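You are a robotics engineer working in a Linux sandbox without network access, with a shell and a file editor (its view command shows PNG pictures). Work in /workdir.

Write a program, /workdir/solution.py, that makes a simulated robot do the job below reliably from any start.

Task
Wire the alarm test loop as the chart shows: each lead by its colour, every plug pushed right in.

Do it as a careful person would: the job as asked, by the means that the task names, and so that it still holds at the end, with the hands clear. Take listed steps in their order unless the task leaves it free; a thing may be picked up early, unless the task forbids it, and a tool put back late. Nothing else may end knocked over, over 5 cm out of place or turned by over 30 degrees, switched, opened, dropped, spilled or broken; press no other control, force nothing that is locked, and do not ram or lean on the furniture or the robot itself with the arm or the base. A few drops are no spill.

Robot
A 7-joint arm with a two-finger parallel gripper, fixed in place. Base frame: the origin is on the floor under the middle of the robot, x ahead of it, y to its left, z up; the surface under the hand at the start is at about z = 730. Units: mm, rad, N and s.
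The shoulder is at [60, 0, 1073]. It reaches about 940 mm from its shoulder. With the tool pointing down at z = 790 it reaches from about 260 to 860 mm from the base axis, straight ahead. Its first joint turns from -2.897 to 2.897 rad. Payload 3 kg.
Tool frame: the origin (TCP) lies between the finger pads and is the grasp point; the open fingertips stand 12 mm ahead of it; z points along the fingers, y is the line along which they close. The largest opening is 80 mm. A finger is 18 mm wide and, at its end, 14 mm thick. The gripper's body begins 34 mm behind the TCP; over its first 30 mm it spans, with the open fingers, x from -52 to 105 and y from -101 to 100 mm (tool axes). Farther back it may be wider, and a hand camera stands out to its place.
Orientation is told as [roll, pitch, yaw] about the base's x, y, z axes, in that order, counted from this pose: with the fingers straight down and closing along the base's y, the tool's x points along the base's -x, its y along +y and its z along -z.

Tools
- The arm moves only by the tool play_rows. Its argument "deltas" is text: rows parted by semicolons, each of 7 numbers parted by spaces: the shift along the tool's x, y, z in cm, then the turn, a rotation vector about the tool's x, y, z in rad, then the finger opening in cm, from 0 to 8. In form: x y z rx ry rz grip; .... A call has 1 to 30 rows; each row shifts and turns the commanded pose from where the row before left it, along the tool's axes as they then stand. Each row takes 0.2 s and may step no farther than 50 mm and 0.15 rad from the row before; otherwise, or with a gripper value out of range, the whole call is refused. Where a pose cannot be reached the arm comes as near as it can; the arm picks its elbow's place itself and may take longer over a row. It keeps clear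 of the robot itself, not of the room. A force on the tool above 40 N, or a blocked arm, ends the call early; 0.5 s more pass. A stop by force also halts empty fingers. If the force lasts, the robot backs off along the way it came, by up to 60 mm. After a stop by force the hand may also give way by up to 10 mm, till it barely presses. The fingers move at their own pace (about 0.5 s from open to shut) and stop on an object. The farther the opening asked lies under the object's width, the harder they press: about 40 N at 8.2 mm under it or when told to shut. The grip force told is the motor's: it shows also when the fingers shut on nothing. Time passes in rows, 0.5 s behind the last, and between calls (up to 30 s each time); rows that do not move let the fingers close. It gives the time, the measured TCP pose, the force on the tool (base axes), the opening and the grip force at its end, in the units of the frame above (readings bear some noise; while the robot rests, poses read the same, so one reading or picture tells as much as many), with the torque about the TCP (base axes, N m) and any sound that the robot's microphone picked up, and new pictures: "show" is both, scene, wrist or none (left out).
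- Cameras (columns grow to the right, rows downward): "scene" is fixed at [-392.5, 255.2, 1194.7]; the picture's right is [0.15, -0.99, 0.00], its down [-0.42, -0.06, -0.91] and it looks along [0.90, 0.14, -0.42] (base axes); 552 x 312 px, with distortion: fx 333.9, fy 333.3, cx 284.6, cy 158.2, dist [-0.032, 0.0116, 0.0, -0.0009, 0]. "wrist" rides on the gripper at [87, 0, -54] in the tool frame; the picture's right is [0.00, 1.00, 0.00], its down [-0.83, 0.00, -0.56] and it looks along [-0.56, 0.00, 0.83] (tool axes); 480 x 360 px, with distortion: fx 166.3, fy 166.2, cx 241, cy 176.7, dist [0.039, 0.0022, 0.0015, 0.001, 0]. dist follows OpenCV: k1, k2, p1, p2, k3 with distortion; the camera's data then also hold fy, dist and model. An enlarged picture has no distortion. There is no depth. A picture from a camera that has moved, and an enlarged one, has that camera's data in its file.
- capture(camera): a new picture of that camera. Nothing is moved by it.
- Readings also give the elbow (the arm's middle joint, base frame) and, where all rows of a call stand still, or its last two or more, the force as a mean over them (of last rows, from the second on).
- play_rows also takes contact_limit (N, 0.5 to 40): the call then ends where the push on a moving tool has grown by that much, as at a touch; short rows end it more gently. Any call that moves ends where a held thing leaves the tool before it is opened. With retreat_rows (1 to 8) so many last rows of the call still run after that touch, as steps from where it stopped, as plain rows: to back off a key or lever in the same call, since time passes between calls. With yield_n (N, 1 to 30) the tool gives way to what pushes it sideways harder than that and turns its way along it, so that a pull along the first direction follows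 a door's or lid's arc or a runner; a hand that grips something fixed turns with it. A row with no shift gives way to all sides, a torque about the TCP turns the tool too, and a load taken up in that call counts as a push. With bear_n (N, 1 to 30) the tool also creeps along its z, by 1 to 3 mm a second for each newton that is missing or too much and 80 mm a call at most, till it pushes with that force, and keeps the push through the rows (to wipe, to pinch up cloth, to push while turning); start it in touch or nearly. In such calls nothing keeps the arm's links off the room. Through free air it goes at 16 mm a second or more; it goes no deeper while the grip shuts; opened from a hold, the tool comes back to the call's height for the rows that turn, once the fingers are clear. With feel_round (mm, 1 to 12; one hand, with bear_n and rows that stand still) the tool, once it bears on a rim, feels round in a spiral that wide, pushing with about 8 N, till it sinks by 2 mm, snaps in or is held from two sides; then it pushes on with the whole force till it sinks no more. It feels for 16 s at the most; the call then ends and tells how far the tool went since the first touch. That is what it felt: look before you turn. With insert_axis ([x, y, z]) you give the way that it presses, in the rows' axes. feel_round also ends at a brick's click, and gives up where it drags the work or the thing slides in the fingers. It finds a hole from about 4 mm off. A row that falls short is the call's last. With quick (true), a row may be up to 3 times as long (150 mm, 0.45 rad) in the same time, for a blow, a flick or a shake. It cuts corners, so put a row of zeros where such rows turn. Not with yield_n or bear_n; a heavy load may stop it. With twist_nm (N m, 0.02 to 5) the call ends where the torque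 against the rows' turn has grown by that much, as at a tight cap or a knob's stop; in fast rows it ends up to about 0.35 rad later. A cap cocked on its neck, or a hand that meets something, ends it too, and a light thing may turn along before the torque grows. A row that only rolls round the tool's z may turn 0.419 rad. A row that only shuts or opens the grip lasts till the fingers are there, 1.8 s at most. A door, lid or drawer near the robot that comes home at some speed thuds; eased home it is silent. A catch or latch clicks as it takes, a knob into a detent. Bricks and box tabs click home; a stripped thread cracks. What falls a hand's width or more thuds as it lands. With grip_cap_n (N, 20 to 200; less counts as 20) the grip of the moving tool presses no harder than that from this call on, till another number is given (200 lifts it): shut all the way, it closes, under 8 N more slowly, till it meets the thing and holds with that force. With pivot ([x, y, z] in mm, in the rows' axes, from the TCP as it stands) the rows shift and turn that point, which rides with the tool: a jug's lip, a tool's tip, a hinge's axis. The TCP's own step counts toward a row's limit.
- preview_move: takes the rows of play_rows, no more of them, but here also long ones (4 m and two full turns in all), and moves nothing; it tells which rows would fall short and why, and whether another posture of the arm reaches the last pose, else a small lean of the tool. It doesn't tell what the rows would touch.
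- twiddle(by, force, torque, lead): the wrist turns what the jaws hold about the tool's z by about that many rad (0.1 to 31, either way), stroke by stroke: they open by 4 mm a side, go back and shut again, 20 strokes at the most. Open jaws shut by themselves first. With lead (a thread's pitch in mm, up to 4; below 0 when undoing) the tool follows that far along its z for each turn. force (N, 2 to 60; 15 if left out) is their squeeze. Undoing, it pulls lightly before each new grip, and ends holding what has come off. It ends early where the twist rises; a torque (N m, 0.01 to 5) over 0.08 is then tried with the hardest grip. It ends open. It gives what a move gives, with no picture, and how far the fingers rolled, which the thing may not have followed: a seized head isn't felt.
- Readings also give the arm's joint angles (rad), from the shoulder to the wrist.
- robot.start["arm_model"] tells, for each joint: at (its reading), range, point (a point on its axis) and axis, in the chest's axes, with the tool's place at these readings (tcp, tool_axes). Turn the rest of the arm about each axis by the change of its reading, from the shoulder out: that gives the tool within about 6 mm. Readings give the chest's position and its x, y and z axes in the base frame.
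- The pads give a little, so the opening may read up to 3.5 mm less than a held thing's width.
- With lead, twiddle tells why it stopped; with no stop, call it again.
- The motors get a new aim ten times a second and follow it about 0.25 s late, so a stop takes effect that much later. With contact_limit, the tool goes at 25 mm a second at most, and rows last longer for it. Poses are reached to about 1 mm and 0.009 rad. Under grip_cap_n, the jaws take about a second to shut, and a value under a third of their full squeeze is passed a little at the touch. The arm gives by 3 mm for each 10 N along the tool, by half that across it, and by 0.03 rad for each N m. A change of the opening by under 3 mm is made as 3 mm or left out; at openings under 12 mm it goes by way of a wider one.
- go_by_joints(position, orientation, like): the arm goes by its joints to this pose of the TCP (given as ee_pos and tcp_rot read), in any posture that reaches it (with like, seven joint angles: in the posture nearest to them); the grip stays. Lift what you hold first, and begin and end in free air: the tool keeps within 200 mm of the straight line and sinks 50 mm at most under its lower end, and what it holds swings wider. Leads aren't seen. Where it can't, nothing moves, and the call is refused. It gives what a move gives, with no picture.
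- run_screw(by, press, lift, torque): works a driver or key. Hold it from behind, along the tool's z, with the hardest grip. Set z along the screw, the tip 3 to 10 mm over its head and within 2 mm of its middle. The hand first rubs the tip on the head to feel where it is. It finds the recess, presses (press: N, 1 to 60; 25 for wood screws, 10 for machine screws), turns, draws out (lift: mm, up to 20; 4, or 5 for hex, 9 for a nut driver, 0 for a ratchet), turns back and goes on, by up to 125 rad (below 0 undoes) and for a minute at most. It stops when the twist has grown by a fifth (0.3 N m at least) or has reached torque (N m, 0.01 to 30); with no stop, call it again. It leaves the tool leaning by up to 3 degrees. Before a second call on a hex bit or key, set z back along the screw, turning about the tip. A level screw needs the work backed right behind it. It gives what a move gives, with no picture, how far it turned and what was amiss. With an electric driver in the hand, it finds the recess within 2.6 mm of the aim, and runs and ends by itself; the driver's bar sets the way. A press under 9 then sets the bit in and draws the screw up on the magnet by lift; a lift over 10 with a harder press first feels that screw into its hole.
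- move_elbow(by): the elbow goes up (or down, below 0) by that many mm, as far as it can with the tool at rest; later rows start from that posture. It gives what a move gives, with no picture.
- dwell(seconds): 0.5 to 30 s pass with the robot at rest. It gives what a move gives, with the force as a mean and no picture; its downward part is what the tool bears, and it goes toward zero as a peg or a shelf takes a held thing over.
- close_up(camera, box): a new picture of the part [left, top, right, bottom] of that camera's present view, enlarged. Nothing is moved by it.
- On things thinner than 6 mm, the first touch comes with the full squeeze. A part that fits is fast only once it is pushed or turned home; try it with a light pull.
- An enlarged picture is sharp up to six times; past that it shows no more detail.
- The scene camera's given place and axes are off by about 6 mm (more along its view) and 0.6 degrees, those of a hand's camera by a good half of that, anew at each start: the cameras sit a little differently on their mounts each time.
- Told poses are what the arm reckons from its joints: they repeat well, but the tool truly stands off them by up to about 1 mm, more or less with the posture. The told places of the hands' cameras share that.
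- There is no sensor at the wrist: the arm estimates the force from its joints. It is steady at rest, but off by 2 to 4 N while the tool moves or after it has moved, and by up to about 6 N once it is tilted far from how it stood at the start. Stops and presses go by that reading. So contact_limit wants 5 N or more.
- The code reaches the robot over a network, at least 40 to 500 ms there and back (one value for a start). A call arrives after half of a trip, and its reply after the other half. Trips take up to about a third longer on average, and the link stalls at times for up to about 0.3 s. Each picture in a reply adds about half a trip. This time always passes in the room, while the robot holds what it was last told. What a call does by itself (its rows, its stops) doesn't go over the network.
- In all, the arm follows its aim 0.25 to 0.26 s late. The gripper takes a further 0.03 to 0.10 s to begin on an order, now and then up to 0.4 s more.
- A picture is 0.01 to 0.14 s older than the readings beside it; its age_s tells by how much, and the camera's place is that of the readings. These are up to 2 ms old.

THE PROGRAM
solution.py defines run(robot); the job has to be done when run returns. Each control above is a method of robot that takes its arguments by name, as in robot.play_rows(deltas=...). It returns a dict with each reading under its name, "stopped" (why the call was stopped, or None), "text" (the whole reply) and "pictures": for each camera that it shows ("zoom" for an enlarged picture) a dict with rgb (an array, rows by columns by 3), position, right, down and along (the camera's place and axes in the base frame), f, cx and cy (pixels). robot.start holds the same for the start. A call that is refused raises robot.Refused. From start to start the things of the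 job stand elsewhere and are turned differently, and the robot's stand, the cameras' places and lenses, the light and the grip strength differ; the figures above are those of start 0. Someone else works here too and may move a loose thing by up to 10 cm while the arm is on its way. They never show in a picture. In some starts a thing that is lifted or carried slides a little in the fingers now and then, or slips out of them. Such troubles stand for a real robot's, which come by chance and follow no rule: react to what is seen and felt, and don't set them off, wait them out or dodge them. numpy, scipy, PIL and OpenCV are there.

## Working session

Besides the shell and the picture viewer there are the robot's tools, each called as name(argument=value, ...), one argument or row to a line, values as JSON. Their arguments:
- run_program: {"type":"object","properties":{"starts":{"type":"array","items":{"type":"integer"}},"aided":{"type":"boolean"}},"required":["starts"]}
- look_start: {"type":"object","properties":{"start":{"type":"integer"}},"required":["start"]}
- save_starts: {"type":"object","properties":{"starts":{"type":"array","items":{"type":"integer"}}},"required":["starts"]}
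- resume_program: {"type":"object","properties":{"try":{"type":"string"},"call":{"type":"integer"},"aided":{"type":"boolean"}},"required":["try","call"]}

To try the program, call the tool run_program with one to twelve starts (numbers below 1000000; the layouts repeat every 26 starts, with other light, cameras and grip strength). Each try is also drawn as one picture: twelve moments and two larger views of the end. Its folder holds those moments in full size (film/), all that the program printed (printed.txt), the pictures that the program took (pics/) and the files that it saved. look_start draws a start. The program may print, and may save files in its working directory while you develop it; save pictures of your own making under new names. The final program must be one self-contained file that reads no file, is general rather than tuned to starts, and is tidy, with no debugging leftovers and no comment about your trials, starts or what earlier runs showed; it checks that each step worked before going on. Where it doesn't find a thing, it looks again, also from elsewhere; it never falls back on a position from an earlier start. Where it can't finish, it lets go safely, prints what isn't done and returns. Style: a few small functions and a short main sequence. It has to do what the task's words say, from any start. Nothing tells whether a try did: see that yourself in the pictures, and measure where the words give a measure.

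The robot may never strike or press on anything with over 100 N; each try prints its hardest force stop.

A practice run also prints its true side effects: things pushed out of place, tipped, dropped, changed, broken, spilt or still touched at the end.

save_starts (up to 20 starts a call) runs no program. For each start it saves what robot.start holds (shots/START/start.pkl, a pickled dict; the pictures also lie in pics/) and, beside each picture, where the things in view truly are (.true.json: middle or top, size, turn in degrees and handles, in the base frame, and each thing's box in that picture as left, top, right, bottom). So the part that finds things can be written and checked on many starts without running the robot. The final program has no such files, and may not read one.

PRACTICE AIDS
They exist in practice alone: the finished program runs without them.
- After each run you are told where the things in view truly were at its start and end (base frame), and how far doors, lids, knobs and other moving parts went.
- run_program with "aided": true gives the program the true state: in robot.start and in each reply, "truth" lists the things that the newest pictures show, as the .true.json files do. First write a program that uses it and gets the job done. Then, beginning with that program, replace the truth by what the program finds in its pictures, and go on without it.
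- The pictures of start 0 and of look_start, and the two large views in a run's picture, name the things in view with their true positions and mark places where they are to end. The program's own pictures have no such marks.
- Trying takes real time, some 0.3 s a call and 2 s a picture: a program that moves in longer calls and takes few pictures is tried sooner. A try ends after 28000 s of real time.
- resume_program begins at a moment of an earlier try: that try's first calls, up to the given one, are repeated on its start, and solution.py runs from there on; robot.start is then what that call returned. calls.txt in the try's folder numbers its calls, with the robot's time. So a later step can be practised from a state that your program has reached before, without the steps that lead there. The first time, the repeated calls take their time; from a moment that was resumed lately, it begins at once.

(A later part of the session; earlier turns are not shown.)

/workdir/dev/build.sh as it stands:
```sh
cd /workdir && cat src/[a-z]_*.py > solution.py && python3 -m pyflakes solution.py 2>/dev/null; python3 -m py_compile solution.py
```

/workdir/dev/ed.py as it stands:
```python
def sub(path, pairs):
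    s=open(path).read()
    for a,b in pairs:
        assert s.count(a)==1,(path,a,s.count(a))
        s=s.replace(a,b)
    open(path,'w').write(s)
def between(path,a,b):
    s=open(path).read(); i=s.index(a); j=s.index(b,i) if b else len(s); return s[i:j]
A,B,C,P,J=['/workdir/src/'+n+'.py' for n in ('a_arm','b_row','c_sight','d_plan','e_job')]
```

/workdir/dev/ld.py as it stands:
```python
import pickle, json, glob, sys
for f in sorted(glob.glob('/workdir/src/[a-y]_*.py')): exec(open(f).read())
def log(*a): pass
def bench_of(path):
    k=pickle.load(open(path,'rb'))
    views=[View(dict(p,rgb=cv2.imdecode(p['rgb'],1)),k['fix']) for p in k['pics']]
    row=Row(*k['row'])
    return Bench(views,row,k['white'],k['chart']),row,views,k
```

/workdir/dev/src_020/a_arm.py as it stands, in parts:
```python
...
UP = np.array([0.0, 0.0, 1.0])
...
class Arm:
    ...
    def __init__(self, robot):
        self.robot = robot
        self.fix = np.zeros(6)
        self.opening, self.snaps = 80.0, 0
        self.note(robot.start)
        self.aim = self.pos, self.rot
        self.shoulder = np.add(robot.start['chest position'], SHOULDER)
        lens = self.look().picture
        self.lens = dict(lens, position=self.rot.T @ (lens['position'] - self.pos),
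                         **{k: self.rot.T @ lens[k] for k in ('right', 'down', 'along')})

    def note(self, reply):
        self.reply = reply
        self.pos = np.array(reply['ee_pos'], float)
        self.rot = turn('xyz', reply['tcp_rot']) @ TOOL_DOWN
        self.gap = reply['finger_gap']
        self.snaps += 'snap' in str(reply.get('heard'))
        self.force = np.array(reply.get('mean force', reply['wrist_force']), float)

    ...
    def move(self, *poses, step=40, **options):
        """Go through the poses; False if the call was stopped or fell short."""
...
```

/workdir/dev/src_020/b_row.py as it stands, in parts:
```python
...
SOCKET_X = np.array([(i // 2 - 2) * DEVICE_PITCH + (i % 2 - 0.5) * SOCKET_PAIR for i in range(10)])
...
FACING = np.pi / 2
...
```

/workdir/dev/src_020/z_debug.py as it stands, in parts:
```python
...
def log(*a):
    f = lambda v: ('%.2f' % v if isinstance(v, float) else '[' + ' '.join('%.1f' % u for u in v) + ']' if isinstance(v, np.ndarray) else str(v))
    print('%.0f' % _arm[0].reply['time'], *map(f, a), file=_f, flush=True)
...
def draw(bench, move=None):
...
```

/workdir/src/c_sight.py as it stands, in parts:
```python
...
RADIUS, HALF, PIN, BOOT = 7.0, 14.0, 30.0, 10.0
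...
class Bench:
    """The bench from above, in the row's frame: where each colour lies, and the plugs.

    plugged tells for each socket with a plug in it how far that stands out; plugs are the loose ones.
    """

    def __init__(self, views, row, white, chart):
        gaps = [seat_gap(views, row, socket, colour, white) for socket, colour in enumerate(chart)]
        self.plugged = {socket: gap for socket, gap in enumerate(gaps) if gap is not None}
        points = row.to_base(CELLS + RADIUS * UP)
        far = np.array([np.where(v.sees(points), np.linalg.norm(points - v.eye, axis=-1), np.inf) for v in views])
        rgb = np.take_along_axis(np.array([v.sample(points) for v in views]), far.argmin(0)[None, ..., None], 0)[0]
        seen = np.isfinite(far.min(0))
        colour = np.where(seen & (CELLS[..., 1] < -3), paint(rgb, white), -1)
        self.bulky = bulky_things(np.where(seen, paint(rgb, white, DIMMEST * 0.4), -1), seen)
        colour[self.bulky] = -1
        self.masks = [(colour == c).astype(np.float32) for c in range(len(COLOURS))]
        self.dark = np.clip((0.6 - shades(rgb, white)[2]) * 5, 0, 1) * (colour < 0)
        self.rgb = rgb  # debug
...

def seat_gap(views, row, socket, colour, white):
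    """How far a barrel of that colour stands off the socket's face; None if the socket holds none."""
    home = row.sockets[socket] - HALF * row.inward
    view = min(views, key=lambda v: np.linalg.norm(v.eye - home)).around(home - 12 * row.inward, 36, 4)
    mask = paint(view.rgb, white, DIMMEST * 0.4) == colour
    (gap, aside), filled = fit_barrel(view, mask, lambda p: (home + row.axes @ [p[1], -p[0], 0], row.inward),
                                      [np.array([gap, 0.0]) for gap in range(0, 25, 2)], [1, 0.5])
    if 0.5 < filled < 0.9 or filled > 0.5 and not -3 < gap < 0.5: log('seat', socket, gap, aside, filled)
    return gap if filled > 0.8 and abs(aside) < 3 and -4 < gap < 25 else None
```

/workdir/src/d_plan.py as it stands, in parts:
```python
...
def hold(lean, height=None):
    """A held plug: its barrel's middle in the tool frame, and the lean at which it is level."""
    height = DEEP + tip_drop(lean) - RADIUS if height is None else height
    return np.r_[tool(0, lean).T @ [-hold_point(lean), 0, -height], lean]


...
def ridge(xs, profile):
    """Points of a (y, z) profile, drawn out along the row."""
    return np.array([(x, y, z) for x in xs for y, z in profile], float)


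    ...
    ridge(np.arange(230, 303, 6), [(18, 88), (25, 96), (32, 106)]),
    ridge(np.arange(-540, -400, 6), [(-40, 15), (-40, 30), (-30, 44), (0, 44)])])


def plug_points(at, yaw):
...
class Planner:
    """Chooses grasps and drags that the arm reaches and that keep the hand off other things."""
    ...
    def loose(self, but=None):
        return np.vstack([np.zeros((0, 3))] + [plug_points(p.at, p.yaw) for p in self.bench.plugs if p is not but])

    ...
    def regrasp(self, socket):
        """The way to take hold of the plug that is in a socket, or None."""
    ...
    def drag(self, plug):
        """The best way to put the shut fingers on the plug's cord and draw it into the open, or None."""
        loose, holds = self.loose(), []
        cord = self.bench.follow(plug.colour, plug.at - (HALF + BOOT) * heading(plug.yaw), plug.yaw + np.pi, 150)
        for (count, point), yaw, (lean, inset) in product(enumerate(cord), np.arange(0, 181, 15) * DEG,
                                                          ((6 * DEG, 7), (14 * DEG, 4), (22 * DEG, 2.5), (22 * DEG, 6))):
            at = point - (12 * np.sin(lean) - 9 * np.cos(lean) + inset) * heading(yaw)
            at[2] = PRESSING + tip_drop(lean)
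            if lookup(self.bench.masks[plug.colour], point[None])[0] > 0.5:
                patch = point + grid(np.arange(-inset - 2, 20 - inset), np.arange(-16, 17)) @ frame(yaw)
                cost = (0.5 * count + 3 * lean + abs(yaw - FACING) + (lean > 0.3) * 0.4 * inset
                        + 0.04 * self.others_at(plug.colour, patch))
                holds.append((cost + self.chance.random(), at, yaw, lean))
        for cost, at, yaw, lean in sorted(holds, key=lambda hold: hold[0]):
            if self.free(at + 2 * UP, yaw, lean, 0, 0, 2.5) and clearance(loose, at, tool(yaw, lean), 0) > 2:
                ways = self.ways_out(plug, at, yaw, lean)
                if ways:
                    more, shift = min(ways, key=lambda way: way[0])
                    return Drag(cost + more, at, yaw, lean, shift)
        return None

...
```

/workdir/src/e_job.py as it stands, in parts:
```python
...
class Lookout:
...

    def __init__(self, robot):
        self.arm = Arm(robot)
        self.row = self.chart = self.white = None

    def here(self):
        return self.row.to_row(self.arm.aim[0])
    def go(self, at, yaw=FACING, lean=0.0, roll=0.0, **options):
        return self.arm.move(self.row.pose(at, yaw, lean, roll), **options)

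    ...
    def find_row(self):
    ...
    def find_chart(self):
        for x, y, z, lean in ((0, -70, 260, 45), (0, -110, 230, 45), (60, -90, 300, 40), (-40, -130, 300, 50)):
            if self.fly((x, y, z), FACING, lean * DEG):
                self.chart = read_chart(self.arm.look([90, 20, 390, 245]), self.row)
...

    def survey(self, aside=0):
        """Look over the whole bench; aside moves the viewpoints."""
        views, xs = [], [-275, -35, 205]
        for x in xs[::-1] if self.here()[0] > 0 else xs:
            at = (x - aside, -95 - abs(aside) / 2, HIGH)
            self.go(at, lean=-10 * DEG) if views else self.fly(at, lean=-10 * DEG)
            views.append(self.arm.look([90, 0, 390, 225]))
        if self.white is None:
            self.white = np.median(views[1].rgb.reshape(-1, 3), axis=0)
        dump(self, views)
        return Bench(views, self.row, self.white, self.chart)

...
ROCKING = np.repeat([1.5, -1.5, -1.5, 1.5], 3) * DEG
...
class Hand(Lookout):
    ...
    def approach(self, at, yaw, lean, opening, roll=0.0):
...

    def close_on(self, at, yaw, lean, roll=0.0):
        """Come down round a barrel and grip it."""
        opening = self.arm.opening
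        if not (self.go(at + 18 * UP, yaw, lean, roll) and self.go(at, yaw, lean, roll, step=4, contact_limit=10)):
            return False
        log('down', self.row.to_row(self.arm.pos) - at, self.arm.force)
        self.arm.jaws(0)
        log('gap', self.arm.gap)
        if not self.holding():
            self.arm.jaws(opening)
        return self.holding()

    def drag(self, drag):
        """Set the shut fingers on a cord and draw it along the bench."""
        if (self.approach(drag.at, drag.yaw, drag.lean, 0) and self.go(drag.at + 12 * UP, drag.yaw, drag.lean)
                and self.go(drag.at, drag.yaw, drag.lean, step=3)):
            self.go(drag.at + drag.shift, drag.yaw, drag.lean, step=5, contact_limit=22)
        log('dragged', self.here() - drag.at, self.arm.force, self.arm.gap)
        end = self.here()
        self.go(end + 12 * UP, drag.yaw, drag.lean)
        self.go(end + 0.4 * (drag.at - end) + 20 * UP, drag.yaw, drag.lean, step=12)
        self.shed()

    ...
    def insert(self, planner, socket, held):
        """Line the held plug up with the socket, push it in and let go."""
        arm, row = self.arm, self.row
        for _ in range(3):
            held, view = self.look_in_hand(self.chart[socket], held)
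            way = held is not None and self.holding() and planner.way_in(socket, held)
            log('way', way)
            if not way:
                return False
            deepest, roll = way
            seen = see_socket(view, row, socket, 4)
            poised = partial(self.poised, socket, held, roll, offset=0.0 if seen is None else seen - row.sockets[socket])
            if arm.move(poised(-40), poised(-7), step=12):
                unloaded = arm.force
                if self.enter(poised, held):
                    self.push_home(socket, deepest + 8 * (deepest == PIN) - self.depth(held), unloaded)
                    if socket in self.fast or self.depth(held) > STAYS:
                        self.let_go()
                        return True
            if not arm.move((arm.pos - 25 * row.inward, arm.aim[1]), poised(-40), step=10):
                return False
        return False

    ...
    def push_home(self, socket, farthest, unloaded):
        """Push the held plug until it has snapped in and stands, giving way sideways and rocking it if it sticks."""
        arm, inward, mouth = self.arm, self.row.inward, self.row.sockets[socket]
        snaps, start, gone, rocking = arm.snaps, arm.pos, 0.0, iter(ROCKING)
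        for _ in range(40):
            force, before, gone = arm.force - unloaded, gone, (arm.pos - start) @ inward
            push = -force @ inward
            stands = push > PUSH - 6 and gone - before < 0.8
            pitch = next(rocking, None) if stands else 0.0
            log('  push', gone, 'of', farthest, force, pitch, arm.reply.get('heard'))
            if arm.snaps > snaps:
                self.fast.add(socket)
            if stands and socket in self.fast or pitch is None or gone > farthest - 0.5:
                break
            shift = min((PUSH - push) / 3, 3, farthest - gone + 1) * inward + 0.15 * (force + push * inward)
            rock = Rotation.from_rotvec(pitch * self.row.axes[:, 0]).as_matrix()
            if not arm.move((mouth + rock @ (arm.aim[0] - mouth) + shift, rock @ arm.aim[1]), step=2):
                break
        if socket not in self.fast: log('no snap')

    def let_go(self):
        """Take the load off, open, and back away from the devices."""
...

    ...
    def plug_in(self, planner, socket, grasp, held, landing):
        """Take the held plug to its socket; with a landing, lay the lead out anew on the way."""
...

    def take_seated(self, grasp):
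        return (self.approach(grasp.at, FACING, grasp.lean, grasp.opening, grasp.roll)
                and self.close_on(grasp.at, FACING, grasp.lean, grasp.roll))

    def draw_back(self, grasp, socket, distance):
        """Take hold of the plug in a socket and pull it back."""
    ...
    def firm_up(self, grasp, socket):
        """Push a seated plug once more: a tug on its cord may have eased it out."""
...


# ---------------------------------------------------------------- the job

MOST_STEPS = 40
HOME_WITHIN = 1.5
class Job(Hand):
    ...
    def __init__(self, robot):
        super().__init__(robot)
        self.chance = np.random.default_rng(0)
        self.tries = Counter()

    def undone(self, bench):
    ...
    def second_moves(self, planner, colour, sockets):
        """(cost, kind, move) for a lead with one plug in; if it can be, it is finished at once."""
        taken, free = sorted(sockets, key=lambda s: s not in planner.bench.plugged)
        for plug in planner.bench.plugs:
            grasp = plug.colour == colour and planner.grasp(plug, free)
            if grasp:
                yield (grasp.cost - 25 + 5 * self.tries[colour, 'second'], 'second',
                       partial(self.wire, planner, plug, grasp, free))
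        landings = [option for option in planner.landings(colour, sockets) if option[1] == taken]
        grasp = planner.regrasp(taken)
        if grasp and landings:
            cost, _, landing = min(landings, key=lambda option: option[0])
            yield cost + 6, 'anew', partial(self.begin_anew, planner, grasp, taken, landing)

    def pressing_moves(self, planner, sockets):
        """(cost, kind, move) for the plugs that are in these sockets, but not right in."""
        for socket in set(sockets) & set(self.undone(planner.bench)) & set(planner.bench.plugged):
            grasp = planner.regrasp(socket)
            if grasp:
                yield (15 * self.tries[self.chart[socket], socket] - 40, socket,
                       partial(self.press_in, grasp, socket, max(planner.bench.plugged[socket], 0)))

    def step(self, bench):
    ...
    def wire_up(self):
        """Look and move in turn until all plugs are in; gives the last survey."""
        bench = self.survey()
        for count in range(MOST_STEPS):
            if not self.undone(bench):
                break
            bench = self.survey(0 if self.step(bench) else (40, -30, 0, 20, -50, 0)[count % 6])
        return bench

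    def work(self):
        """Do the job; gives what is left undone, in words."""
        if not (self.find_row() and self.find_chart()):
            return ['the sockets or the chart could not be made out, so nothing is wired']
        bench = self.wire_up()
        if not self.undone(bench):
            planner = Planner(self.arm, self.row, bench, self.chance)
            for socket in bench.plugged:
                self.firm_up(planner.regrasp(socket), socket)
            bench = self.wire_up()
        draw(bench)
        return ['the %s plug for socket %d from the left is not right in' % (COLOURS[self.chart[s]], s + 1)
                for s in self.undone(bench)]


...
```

View /workdir/dev/m.png

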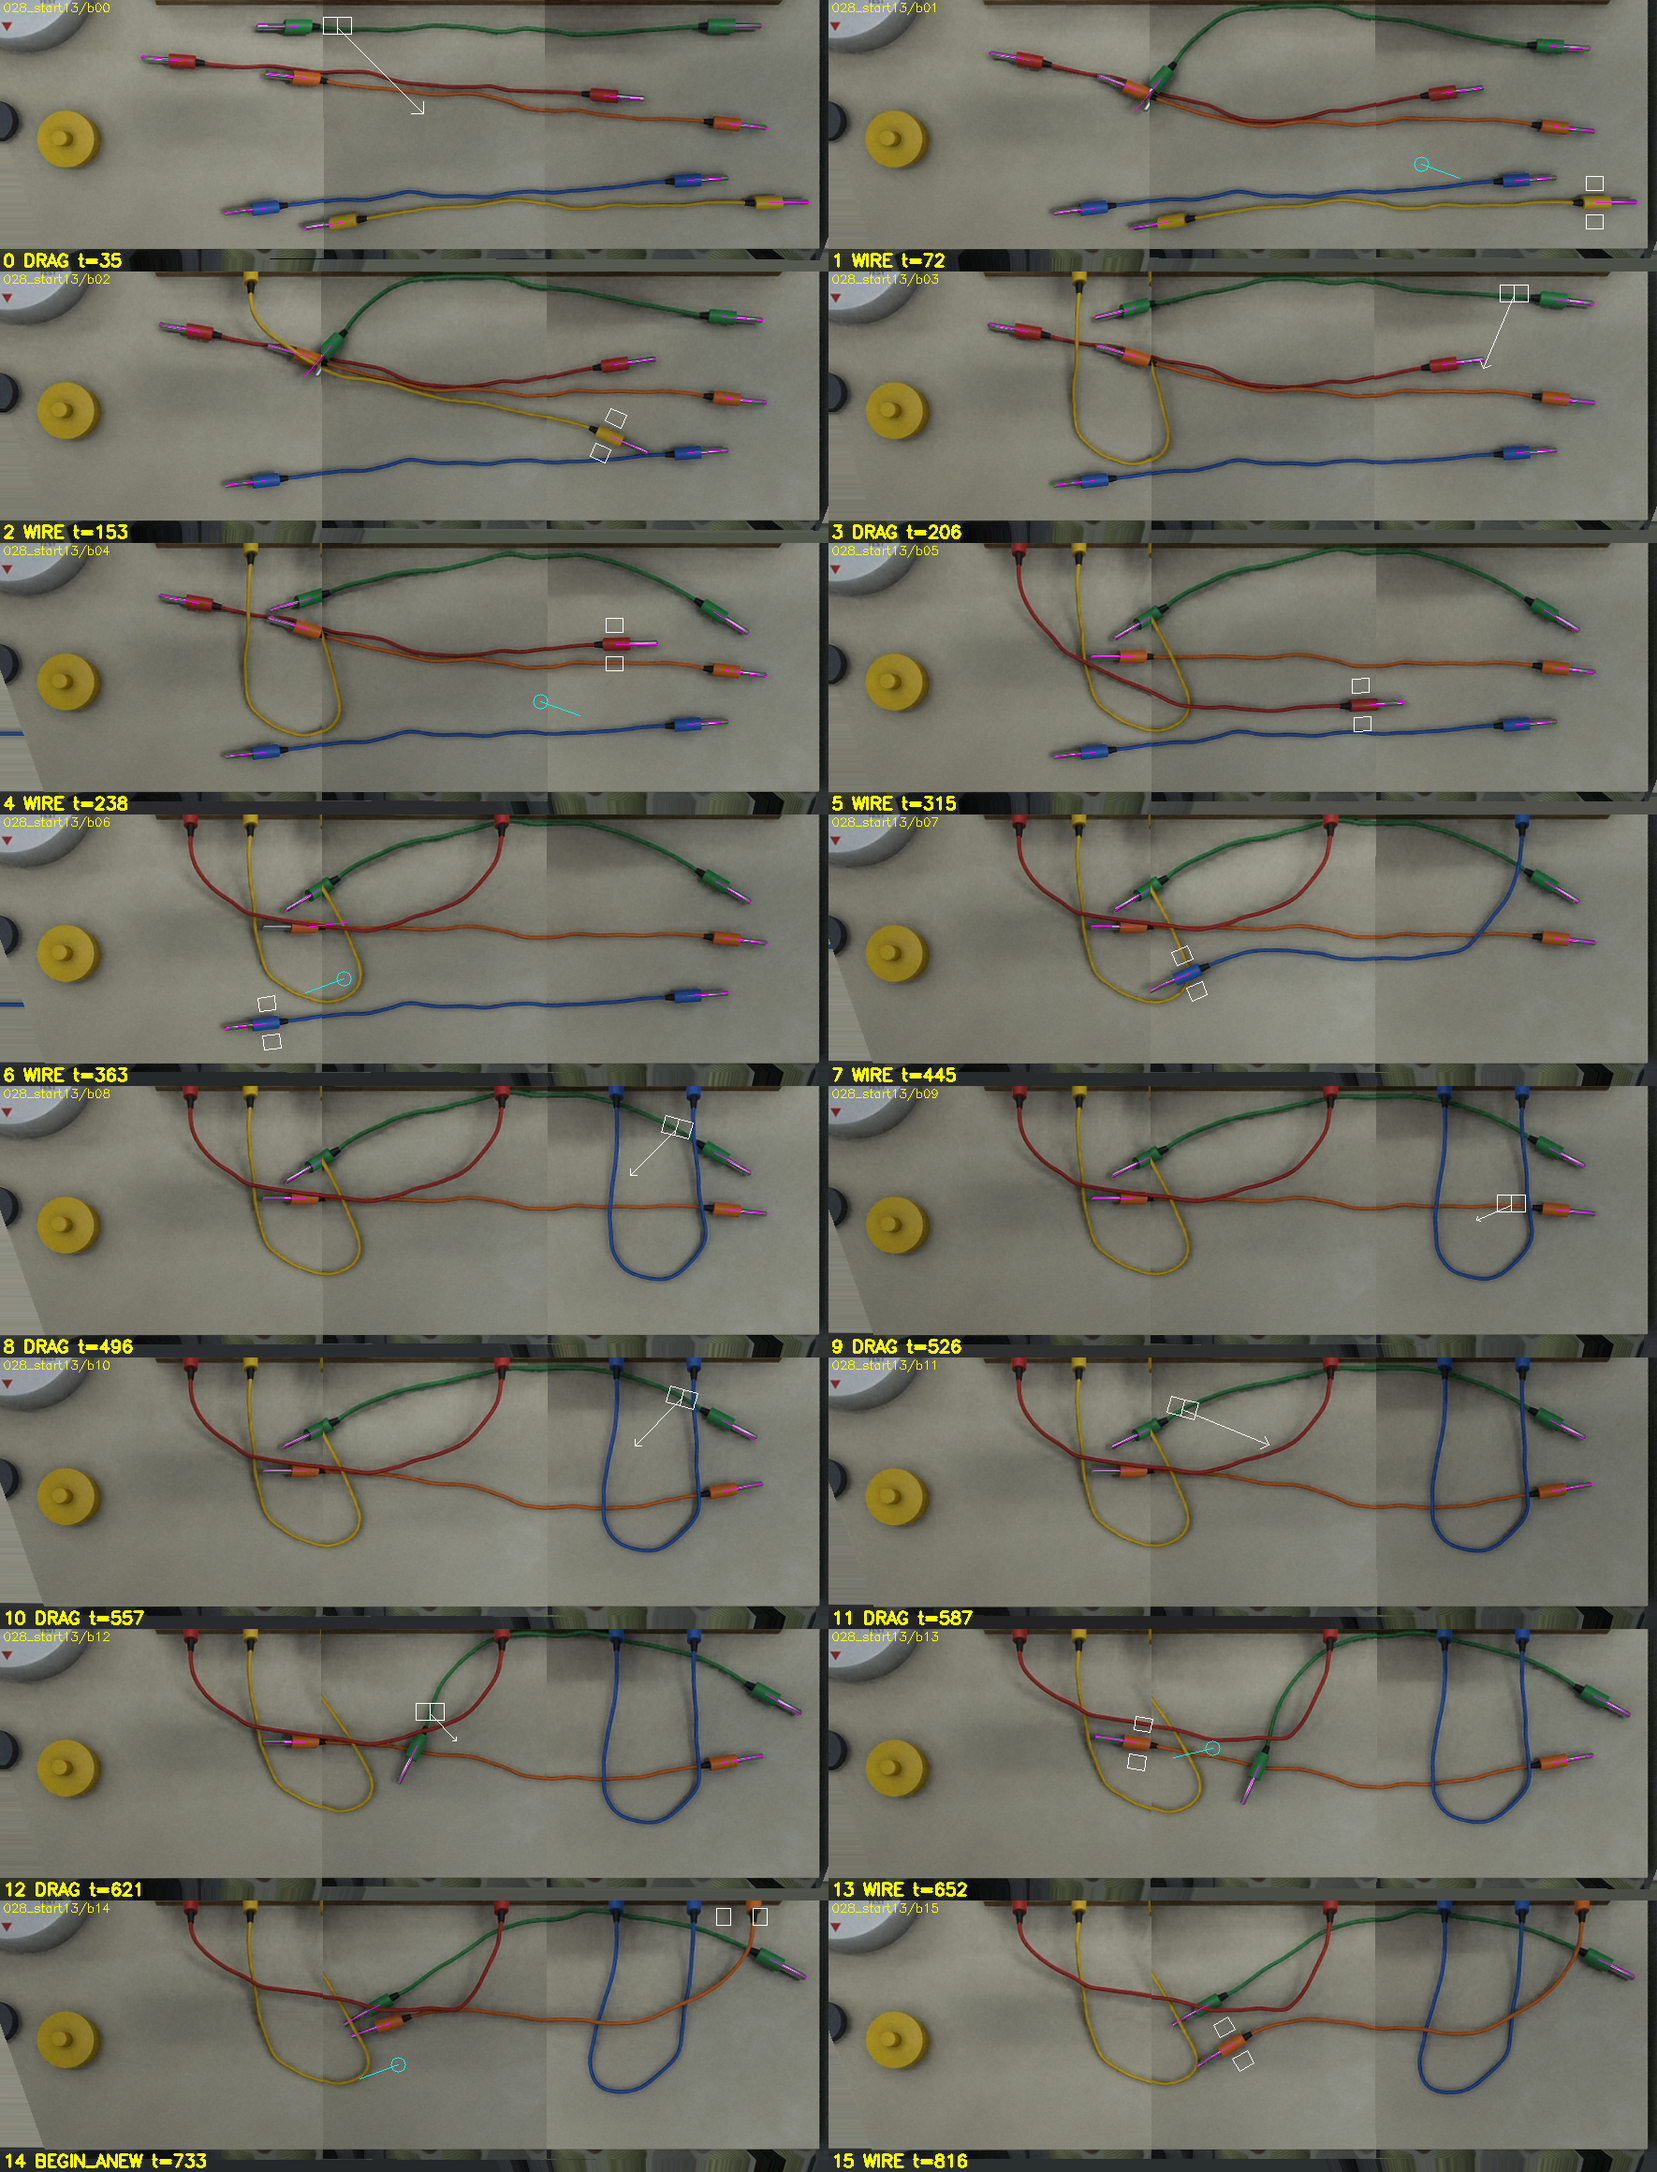

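```bash
cd /workdir && cp -r src dev/src_028 && cat > dev/x7.py <<'EOF'
import sys; sys.path.insert(0,'/workdir/dev')
from ed import *
sub(A,[("self.opening, self.snaps = 80.0, 0","self.opening, self.snapped = 80.0, False"),
       ("self.snaps += 'snap' in str(reply.get('heard'))","self.snapped |= 'snap' in str(reply.get('heard'))")])
sub(C,[("""    plugged tells for each socket with a plug in it how far that stands out; plugs are the loose ones.
    \"\"\"

    def __init__(self, views, row, white, chart):
        gaps = [seat_gap(views, row, socket, colour, white) for socket, colour in enumerate(chart)]
""","""    plugged tells for each socket with a plug in it how far that stands out; plugs are the loose ones.
    A plug that is known to be fast may be partly hidden.
    \"\"\"

    def __init__(self, views, row, white, chart, fast):
        gaps = [seat_gap(views, row, socket, colour, white, 0.55 if socket in fast else 0.8)
                for socket, colour in enumerate(chart)]
"""),
 ("def seat_gap(views, row, socket, colour, white):","def seat_gap(views, row, socket, colour, white, least):"),
 ("return gap if filled > 0.8 and abs(aside)","return gap if filled > least and abs(aside)")])
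sub(P,[("""        loose, holds = self.loose(), []
""","""        loose, holds = np.vstack([self.loose(), *(STUB + [SOCKET_X[s], 0, 0] for s in self.bench.plugged)]), []
"""),
("""    ridge(np.arange(-540, -400, 6), [(-40, 15), (-40, 30), (-30, 44), (0, 44)])])
""","""    ridge(np.arange(-540, -400, 6), [(-40, 15), (-40, 30), (-30, 44), (0, 44)])])
STUB = ridge([-4, 4], [(-44, 31), (-50, 29), (-56, 26), (-62, 22)])
""")])
sub(J,[("""        self.row = self.chart = self.white = None
""","""        self.row = self.chart = self.white = None
        self.fast = set()
"""),
("Bench(views, self.row, self.white, self.chart)","Bench(views, self.row, self.white, self.chart, self.fast)"),
("""    def __init__(self, robot):
        super().__init__(robot)
        self.fast = set()

""",""),
("""        if not (self.go(at + 18 * UP, yaw, lean, roll) and self.go(at, yaw, lean, roll, step=4, contact_limit=10)):
""","""        if not self.go(at, yaw, lean, roll, step=4, contact_limit=10):
"""),
("""        if (self.approach(drag.at, drag.yaw, drag.lean, 0) and self.go(drag.at + 12 * UP, drag.yaw, drag.lean)
                and self.go(drag.at, drag.yaw, drag.lean, step=3)):
""","""        if (self.approach(drag.at, drag.yaw, drag.lean, 0)
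                and self.go(drag.at + 6 * UP, drag.yaw, drag.lean, step=4, contact_limit=12)
                and self.go(drag.at, drag.yaw, drag.lean, step=3)):
"""),
("""        arm, row = self.arm, self.row
        for _ in range(3):
""","""        arm, row = self.arm, self.row
        self.fast.discard(socket)
        for _ in range(3):
"""),
("""                unloaded = arm.force
""","""                unloaded, arm.snapped = arm.force, False
"""),
("snaps, start, gone, rocking = arm.snaps, arm.pos, 0.0, iter(ROCKING)","start, gone, rocking = arm.pos, 0.0, iter(ROCKING)"),
("if arm.snaps > snaps:","if arm.snapped:"),
(between(J,"    def take_seated(","# ---------------------------------------------------------------- the job"),
'''    def draw_back(self, grasp, distance):
        """Take hold of the plug in a socket and pull it back."""
        if not (self.approach(grasp.at, FACING, grasp.lean, grasp.opening, grasp.roll)
                and self.close_on(grasp.at, FACING, grasp.lean, grasp.roll)):
            return False
        if not distance or self.go(grasp.at - [0, distance, 0], FACING, grasp.lean, grasp.roll, step=3):
            return True
        self.let_go()
        return False

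    def plug_anew(self, planner, grasp, socket, landing=None):
        """Pull a plug out and put it in again; with a landing, lay its lead out anew in between."""
        return self.draw_back(grasp, PIN + 25) and self.plug_in(planner, socket, grasp, hold(grasp.lean), landing)

    def press_in(self, grasp, socket, gap):
        """Push home the plug that is in a socket. One that has not snapped in is given a run-up."""
        self.arm.snapped = False
        run_up = 0 if socket in self.fast else max(15 - gap, 0)
        if self.draw_back(grasp, run_up):
            self.arm.move((self.arm.pos, self.arm.aim[1]))
            self.push_home(socket, gap + run_up + 10, self.arm.force)
            self.let_go()


'''),
("MOST_STEPS = 40","MOST_STEPS = 60"),
("""        self.tries = Counter()
""","""        self.tries, self.steps = Counter(), iter(range(MOST_STEPS))
"""),
("partial(self.begin_anew,","partial(self.plug_anew,"),
("""            grasp = planner.regrasp(socket)
            if grasp:
                yield (15 * self.tries[self.chart[socket], socket] - 40, socket,
                       partial(self.press_in, grasp, socket, max(planner.bench.plugged[socket], 0)))
""","""            grasp, tries = planner.regrasp(socket), self.tries[self.chart[socket], socket]
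            if grasp and tries % 3 < 2:
                yield 30 * tries - 40, socket, partial(self.press_in, grasp, socket, max(planner.bench.plugged[socket], 0))
            elif grasp:
                yield 30 * tries - 40, socket, partial(self.plug_anew, planner, grasp, socket)
"""),
("for count in range(MOST_STEPS):","for count in self.steps:"),
(between(J,"    def work(self):","        draw(bench)\n"),
'''    def firm_up(self, bench):
        """Push each plug once more: a tug on its cord may have eased it out."""
        planner = Planner(self.arm, self.row, bench, self.chance)
        for socket, gap in bench.plugged.items():
            log('FIRM', socket)
            grasp = planner.regrasp(socket)
            if grasp:
                self.press_in(grasp, socket, max(gap, 0))

    def work(self):
        """Do the job; gives what is left undone, in words."""
        if not (self.find_row() and self.find_chart()):
            return ['the sockets or the chart could not be made out, so nothing is wired']
        self.firm_up(self.wire_up())
        bench = self.wire_up()
'''),
])
EOF
python3 dev/x7.py && sh dev/build.sh; grep -n "Bench(" dev/*.py | head; awk '/FIRM 0/,/FIRM 2/' runs/028_start0/log.txt; awk '/FIRM 9/,/END/' runs/028_start0/log.txt
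```

```text
dev/ld.py:8:    return Bench(views,row,k['white'],k['chart']),row,views,k
dev/x2.py:7:    b=Bench(V,row,white,{}); T=[t for t in truth(s) if t['name'].endswith('plug')]
dev/x3.py:8:    b=Bench(V,row,white,{}); pl=Planner(A(),row,b,np.random.default_rng(0))
dev/x7.py:31:("Bench(views, self.row, self.white, self.chart)","Bench(views, self.row, self.white, self.chart, self.fast)"),
753 FIRM 0
763 down [-0.2 0.4 0.2] [0.1 1.1 -0.7]
764 gap 12.90
764   push 0.00 of 10 [0.0 0.0 0.0] 0.00 None
765   push 0.10 of 10 [-1.3 -8.6 2.2] 0.00 None
766   push 0.20 of 10 [-0.6 -16.9 4.0] 0.00 None
768   push 0.30 of 10 [-0.0 -22.6 5.8] 0.03 None
770 FIRM 1
778 down [-0.1 -0.2 0.4] [-1.6 0.0 -1.7]
780 gap 12.90
780   push 0.00 of 10 [0.0 0.0 0.0] 0.00 None
781   push 0.20 of 10 [-1.0 -8.1 1.9] 0.00 None
782   push 0.20 of 10 [-0.9 -17.0 5.0] 0.00 None
783   push 0.30 of 10 [0.1 -24.4 4.8] 0.03 None
786 FIRM 2
895 FIRM 9
904 down [0.2 -0.1 0.3] [-0.1 1.3 -2.4]
905 gap 12.90
905   push 0.00 of 10 [0.0 0.0 0.0] 0.00 None
906   push 0.10 of 10 [-4.8 -8.0 1.4] 0.00 None
907   push 0.10 of 10 [-4.3 -13.5 2.3] 0.00 None
908   push 0.20 of 10 [-6.1 -20.3 3.7] 0.03 None
919 seat 6 0.58 0.76 0.92
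919 #12 END
```

```bash
cd /workdir && sed -i "s/k\['chart'\]),row/k['chart'],set()),row/" dev/ld.py
```

```text
(no output)
```

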